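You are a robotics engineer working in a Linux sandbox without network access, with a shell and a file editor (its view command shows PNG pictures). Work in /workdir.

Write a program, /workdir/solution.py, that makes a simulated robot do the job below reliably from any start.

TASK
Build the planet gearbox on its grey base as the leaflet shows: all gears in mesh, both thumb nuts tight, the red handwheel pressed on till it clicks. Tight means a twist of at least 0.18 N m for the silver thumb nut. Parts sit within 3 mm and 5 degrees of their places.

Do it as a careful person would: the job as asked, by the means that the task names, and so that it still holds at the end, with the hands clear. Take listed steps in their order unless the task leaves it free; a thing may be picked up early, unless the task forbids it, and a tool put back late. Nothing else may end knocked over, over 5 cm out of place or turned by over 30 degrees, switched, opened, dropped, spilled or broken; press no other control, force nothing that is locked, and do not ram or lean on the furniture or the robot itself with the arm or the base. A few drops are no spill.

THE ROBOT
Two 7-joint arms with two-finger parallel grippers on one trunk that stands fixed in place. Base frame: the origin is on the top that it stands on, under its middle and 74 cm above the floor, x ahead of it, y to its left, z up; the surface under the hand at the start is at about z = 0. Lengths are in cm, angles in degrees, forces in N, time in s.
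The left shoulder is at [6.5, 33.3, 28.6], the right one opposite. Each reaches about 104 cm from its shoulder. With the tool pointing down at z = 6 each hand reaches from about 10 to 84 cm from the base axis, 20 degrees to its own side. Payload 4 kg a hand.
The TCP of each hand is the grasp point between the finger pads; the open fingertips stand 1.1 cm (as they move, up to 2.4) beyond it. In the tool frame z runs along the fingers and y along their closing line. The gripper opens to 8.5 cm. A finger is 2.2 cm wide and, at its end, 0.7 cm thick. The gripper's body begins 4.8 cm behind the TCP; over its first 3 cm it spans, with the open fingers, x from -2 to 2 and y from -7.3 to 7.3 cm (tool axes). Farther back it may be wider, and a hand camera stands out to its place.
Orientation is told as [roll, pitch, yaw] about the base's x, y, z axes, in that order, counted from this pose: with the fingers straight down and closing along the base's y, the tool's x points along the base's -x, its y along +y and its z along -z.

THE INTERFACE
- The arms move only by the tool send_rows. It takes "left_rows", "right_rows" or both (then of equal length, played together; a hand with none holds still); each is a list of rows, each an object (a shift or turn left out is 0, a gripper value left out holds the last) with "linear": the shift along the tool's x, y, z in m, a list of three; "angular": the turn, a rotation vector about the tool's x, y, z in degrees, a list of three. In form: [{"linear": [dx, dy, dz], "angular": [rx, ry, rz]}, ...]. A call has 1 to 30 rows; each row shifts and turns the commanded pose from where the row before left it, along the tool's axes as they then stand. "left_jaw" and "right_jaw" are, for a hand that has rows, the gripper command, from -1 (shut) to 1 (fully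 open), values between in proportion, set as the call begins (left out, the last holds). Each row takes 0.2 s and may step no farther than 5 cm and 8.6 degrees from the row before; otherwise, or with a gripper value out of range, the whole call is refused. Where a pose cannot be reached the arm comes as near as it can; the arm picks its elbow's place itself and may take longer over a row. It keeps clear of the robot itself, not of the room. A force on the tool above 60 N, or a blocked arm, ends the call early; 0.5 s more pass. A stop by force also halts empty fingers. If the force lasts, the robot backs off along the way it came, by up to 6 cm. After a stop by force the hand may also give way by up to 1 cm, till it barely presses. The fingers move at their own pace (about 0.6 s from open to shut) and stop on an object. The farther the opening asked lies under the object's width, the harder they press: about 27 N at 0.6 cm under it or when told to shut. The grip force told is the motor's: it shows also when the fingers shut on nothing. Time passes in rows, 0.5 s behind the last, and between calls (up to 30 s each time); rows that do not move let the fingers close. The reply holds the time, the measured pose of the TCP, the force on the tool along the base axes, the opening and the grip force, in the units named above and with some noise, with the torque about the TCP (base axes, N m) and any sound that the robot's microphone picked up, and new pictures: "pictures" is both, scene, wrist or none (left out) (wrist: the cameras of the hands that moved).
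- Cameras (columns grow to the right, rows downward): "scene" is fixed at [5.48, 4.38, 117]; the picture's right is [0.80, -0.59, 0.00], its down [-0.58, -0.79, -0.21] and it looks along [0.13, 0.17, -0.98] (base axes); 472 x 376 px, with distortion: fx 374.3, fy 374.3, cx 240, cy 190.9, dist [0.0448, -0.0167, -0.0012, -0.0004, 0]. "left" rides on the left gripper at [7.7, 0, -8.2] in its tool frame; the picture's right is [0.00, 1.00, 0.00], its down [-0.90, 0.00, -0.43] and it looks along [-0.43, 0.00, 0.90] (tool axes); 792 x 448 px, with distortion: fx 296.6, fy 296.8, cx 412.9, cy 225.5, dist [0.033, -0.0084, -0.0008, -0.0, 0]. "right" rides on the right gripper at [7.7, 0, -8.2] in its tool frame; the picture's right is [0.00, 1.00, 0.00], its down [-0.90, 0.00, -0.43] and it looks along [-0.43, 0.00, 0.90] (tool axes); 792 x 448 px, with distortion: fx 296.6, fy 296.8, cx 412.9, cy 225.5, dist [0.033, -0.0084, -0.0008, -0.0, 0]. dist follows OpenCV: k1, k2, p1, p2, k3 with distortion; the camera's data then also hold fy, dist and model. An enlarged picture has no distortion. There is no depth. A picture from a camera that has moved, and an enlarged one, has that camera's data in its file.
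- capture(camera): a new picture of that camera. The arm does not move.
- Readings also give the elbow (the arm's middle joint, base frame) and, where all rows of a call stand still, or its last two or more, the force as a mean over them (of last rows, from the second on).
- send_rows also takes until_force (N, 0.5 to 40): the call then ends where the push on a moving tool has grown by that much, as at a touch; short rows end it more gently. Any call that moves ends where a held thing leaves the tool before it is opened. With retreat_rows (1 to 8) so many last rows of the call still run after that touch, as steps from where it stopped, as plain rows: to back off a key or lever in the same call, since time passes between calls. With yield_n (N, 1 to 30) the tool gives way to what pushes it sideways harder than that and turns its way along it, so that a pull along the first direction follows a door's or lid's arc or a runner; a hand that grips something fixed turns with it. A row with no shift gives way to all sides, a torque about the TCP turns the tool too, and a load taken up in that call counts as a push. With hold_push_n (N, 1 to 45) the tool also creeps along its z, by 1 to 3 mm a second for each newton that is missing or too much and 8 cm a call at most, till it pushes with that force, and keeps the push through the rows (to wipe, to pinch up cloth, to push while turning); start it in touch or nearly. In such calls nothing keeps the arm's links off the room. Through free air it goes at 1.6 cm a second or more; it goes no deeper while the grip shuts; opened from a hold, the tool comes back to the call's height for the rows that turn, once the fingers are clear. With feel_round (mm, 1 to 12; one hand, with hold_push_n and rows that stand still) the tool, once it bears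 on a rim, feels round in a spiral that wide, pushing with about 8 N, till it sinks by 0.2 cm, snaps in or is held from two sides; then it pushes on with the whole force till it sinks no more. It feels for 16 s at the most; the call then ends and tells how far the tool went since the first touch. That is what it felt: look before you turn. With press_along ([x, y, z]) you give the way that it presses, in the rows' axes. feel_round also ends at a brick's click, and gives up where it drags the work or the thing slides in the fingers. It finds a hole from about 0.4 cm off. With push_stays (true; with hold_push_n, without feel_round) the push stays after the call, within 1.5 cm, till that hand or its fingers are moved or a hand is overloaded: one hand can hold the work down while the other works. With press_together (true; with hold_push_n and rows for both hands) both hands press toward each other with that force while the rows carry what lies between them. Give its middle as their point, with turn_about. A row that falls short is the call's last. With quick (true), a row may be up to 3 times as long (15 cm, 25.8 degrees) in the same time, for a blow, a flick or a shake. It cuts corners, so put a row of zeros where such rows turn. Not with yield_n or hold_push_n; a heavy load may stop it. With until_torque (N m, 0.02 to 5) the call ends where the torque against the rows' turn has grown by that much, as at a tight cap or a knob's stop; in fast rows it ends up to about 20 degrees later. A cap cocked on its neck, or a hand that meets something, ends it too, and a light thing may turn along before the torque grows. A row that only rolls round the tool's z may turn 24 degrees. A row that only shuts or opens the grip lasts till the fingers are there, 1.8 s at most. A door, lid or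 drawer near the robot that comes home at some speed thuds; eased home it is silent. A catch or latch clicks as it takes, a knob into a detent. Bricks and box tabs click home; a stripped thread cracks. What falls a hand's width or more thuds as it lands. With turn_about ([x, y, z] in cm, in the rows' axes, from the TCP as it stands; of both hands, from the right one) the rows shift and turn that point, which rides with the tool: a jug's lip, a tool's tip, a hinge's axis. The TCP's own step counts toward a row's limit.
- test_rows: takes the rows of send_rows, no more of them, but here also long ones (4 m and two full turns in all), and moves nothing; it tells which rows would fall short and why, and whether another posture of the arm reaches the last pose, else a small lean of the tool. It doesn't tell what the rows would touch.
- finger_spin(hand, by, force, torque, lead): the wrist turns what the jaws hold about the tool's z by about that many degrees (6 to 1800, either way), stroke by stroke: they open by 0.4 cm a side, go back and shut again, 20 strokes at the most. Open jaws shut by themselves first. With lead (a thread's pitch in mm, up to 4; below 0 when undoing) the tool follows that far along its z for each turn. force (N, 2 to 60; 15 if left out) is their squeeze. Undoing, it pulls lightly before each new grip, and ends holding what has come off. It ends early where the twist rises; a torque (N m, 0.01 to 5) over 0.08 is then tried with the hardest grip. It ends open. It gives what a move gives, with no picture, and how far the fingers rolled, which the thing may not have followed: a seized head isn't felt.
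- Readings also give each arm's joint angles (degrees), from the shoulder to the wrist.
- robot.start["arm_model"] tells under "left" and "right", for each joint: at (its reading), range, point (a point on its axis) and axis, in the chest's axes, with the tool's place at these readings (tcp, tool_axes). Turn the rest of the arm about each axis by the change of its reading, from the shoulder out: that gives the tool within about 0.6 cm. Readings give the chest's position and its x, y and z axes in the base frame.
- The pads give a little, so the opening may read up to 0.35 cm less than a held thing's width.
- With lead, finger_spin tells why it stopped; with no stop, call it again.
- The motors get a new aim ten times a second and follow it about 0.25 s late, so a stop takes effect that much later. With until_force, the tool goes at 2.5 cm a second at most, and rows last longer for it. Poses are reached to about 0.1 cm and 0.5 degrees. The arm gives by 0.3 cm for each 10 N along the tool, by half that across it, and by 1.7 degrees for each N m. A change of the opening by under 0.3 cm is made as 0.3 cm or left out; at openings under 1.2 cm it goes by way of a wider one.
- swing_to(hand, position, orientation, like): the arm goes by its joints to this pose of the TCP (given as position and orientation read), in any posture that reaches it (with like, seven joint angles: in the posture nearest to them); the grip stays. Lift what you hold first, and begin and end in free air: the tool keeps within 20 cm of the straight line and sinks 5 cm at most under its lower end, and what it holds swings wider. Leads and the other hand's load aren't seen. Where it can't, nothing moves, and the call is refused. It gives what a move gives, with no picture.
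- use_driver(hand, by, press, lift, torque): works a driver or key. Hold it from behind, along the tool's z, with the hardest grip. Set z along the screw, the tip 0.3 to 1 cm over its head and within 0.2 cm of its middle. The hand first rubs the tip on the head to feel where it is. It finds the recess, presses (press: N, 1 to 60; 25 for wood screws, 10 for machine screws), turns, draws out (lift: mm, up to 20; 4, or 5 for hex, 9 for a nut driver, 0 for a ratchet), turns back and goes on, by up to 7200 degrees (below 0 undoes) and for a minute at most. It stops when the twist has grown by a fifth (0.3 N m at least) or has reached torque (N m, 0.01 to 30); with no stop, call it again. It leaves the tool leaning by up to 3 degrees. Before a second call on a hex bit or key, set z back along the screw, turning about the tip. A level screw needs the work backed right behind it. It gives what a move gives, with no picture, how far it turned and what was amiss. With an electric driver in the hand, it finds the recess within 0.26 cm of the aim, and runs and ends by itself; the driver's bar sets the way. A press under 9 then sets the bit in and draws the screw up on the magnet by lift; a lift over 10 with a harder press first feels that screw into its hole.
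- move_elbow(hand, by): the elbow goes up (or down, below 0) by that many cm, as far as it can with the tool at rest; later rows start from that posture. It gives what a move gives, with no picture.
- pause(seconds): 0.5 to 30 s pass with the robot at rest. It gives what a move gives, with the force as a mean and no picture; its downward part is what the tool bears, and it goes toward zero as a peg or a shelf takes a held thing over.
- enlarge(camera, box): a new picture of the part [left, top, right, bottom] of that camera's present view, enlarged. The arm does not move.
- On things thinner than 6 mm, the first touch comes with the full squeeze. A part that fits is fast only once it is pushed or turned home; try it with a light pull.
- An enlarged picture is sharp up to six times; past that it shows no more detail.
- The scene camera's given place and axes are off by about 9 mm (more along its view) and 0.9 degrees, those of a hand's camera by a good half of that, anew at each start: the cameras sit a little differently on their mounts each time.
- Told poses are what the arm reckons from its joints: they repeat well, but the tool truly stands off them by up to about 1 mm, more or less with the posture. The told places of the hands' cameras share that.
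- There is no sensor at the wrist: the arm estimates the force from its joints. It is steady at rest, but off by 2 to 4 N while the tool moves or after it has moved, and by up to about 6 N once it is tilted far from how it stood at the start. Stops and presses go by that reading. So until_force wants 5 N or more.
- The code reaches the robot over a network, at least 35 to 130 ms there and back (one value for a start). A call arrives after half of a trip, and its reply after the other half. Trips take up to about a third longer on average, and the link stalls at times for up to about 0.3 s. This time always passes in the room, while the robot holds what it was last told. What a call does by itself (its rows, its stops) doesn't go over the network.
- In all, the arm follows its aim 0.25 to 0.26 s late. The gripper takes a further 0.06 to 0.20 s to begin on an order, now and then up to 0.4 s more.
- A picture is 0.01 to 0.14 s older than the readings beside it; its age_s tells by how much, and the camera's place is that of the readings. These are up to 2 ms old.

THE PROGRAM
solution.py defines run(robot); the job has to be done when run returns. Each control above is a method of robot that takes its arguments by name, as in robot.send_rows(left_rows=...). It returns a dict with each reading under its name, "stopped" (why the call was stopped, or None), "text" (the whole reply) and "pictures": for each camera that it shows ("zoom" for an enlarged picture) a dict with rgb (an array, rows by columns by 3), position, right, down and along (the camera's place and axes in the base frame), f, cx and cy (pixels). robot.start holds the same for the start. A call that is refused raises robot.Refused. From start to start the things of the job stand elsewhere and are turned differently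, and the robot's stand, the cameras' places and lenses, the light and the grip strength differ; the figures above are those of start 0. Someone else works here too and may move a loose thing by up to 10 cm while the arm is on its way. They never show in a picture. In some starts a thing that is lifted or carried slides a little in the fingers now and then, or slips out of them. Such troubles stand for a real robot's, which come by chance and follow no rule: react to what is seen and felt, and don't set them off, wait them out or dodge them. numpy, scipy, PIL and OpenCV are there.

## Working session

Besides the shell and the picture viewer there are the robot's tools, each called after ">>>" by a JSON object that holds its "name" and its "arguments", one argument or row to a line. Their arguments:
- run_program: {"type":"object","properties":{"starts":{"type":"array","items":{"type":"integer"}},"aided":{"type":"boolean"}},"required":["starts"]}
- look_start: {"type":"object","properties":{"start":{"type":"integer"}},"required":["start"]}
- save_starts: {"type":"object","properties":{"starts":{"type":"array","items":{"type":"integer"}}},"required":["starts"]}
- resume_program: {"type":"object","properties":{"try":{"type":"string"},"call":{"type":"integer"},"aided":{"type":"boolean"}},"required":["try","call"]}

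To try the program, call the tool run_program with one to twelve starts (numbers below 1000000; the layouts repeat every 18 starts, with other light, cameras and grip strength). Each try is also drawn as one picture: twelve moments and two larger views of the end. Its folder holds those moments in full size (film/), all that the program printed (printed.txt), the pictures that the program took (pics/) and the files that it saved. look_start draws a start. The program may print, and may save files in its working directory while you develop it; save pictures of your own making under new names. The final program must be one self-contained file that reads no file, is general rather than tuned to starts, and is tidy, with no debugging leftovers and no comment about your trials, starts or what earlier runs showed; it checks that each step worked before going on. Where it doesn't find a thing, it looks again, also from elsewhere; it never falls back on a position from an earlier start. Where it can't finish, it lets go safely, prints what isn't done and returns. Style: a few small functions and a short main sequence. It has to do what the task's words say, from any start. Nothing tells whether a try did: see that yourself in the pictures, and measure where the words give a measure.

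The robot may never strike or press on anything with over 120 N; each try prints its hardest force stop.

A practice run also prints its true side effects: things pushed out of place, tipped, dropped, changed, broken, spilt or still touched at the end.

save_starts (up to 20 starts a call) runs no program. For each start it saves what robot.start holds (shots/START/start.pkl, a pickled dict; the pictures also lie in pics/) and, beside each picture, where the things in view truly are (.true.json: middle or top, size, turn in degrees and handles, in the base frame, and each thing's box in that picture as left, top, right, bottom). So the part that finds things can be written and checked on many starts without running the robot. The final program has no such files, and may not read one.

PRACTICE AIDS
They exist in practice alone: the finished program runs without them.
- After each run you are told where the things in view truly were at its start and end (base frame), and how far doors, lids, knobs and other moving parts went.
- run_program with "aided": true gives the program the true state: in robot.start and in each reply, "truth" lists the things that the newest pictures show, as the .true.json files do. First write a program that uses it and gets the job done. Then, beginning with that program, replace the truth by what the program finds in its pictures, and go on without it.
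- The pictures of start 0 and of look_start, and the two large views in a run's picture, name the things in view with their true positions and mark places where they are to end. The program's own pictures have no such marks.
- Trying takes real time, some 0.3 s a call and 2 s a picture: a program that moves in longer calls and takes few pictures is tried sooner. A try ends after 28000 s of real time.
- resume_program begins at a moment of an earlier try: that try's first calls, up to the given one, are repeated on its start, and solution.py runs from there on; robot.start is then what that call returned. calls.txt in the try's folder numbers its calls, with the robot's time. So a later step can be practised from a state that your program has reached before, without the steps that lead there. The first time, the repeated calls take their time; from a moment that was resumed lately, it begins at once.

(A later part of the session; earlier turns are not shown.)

View /tmp/late75.png

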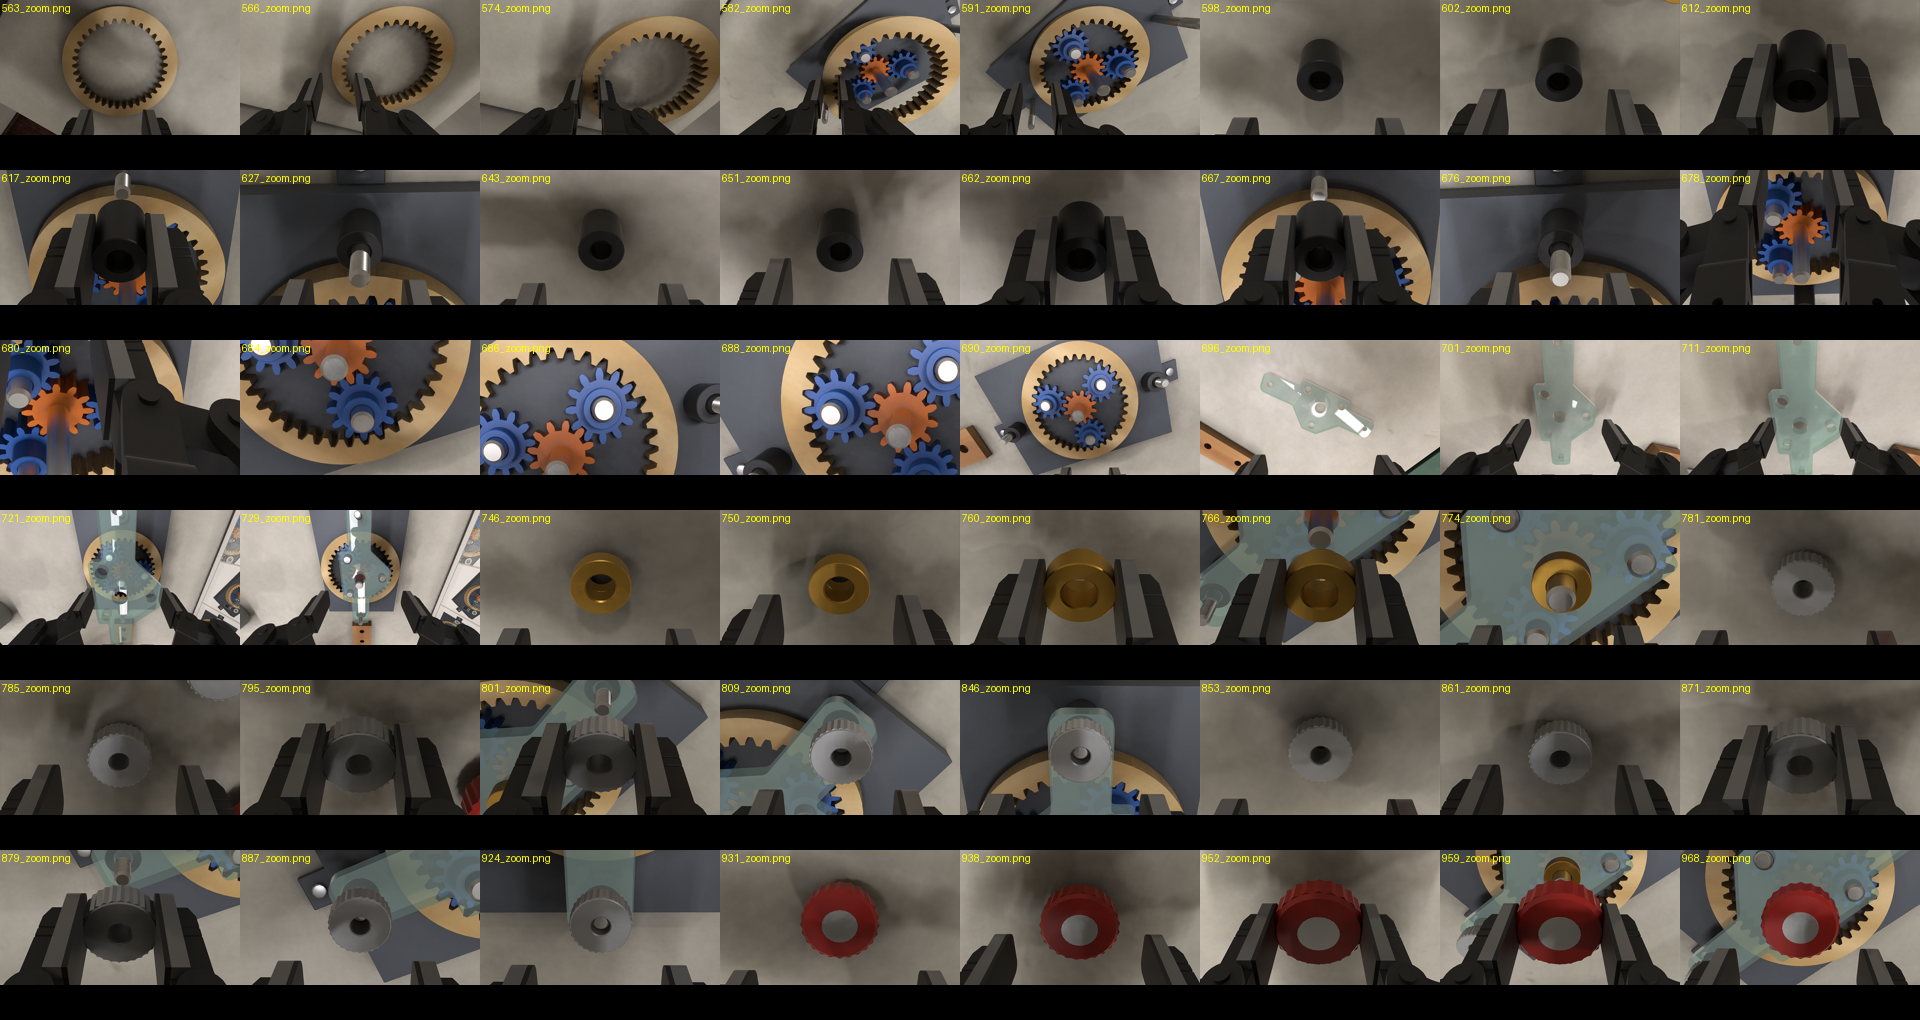

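View /tmp/late76.png

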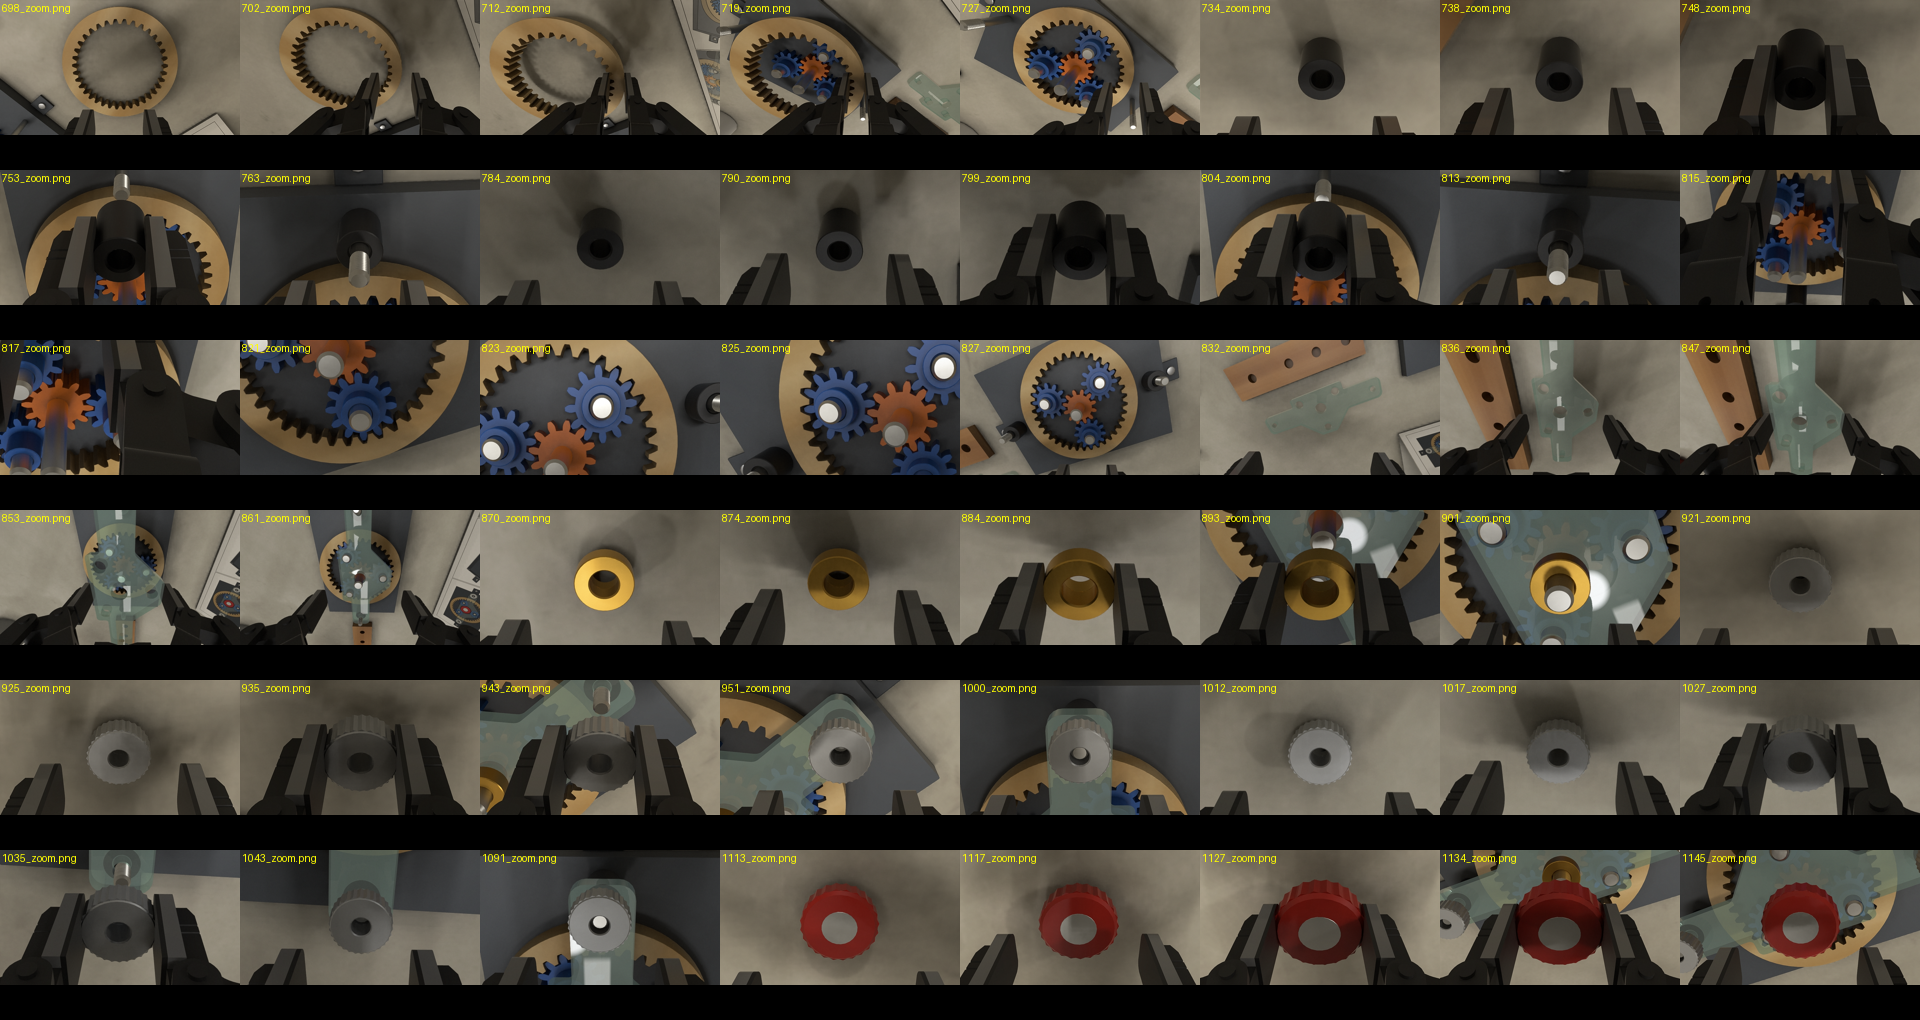

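View /tmp/late73.png

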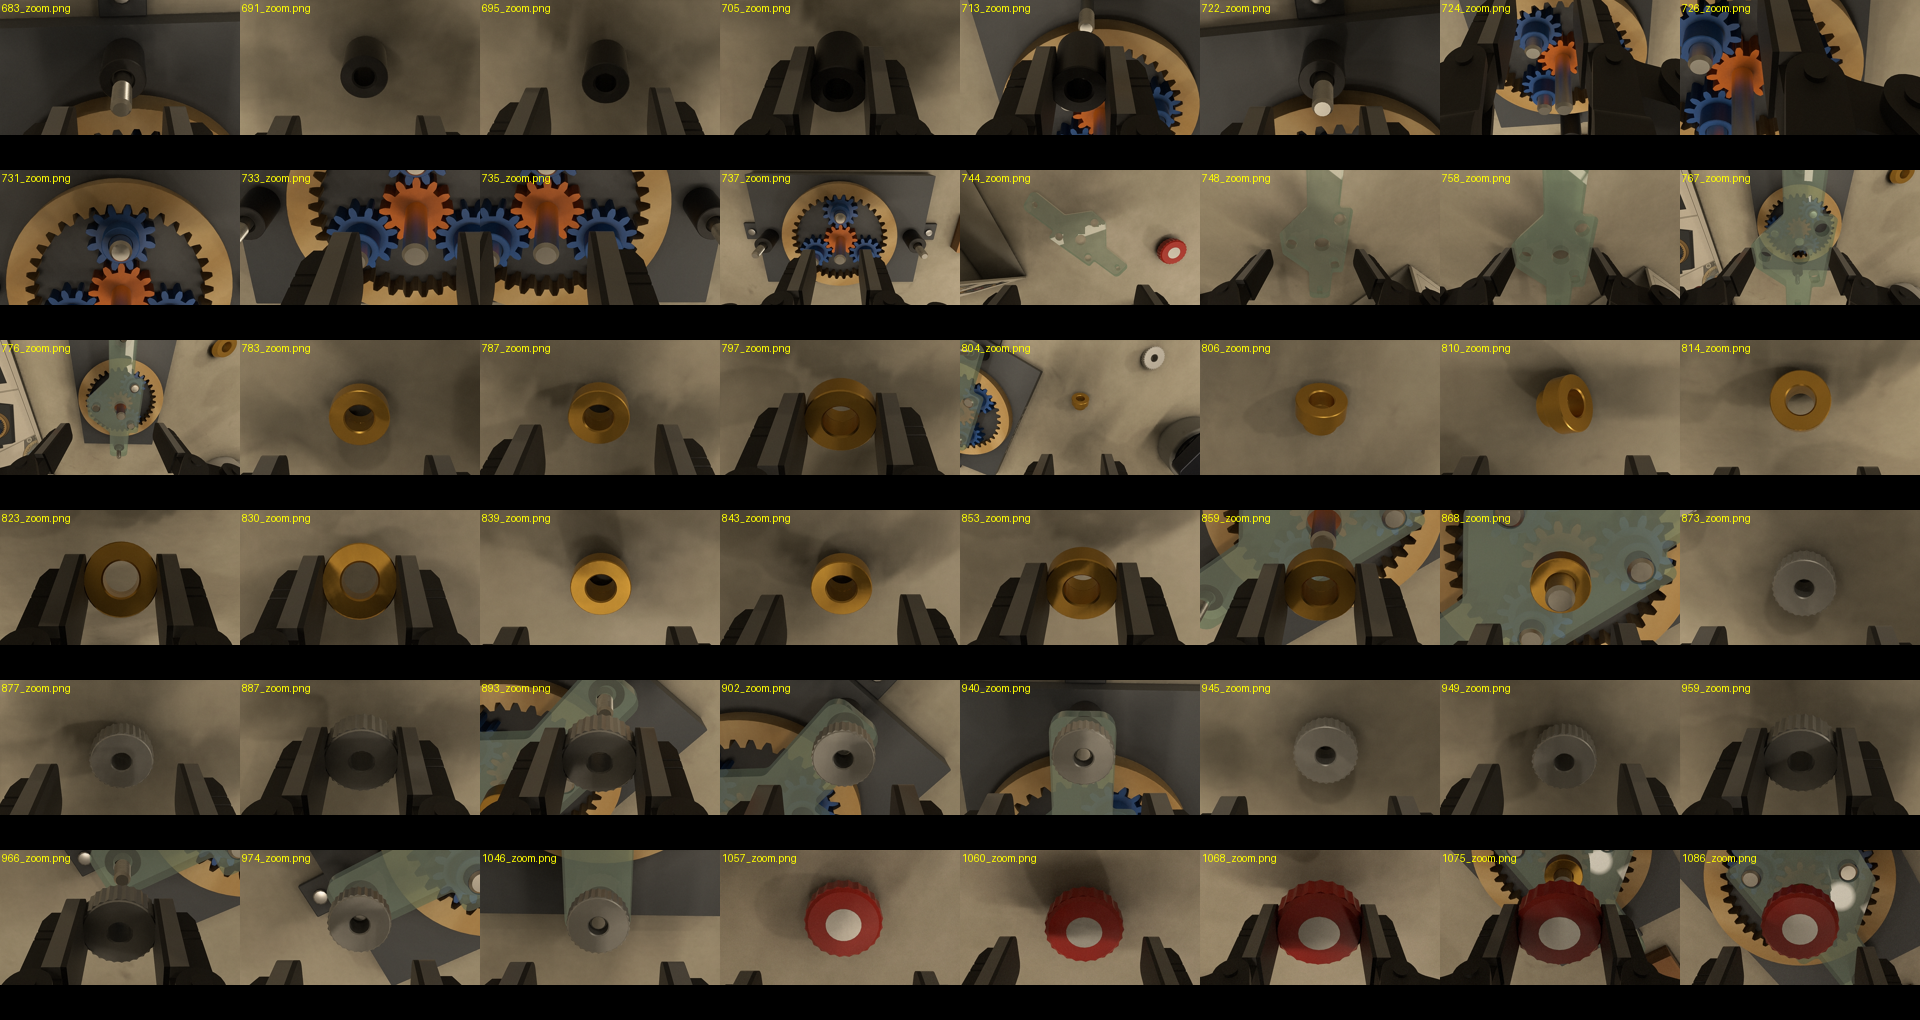

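View /tmp/late77.png

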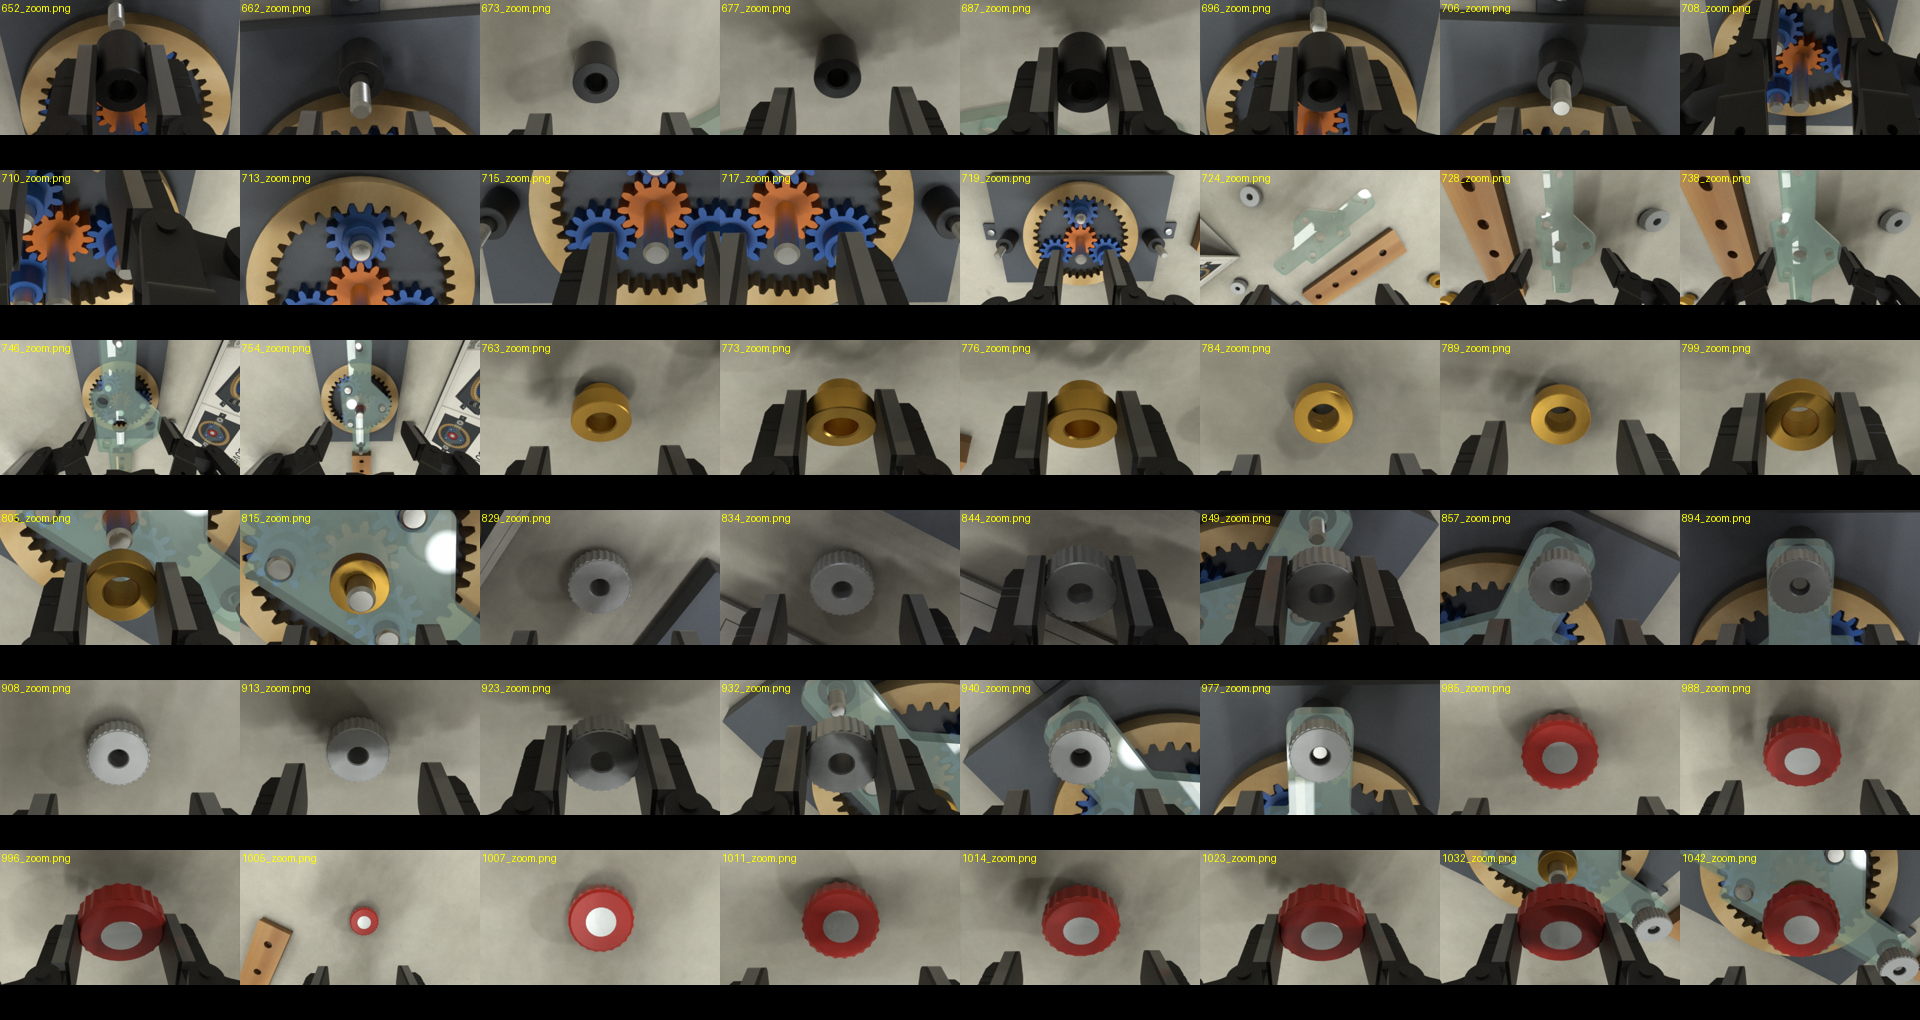

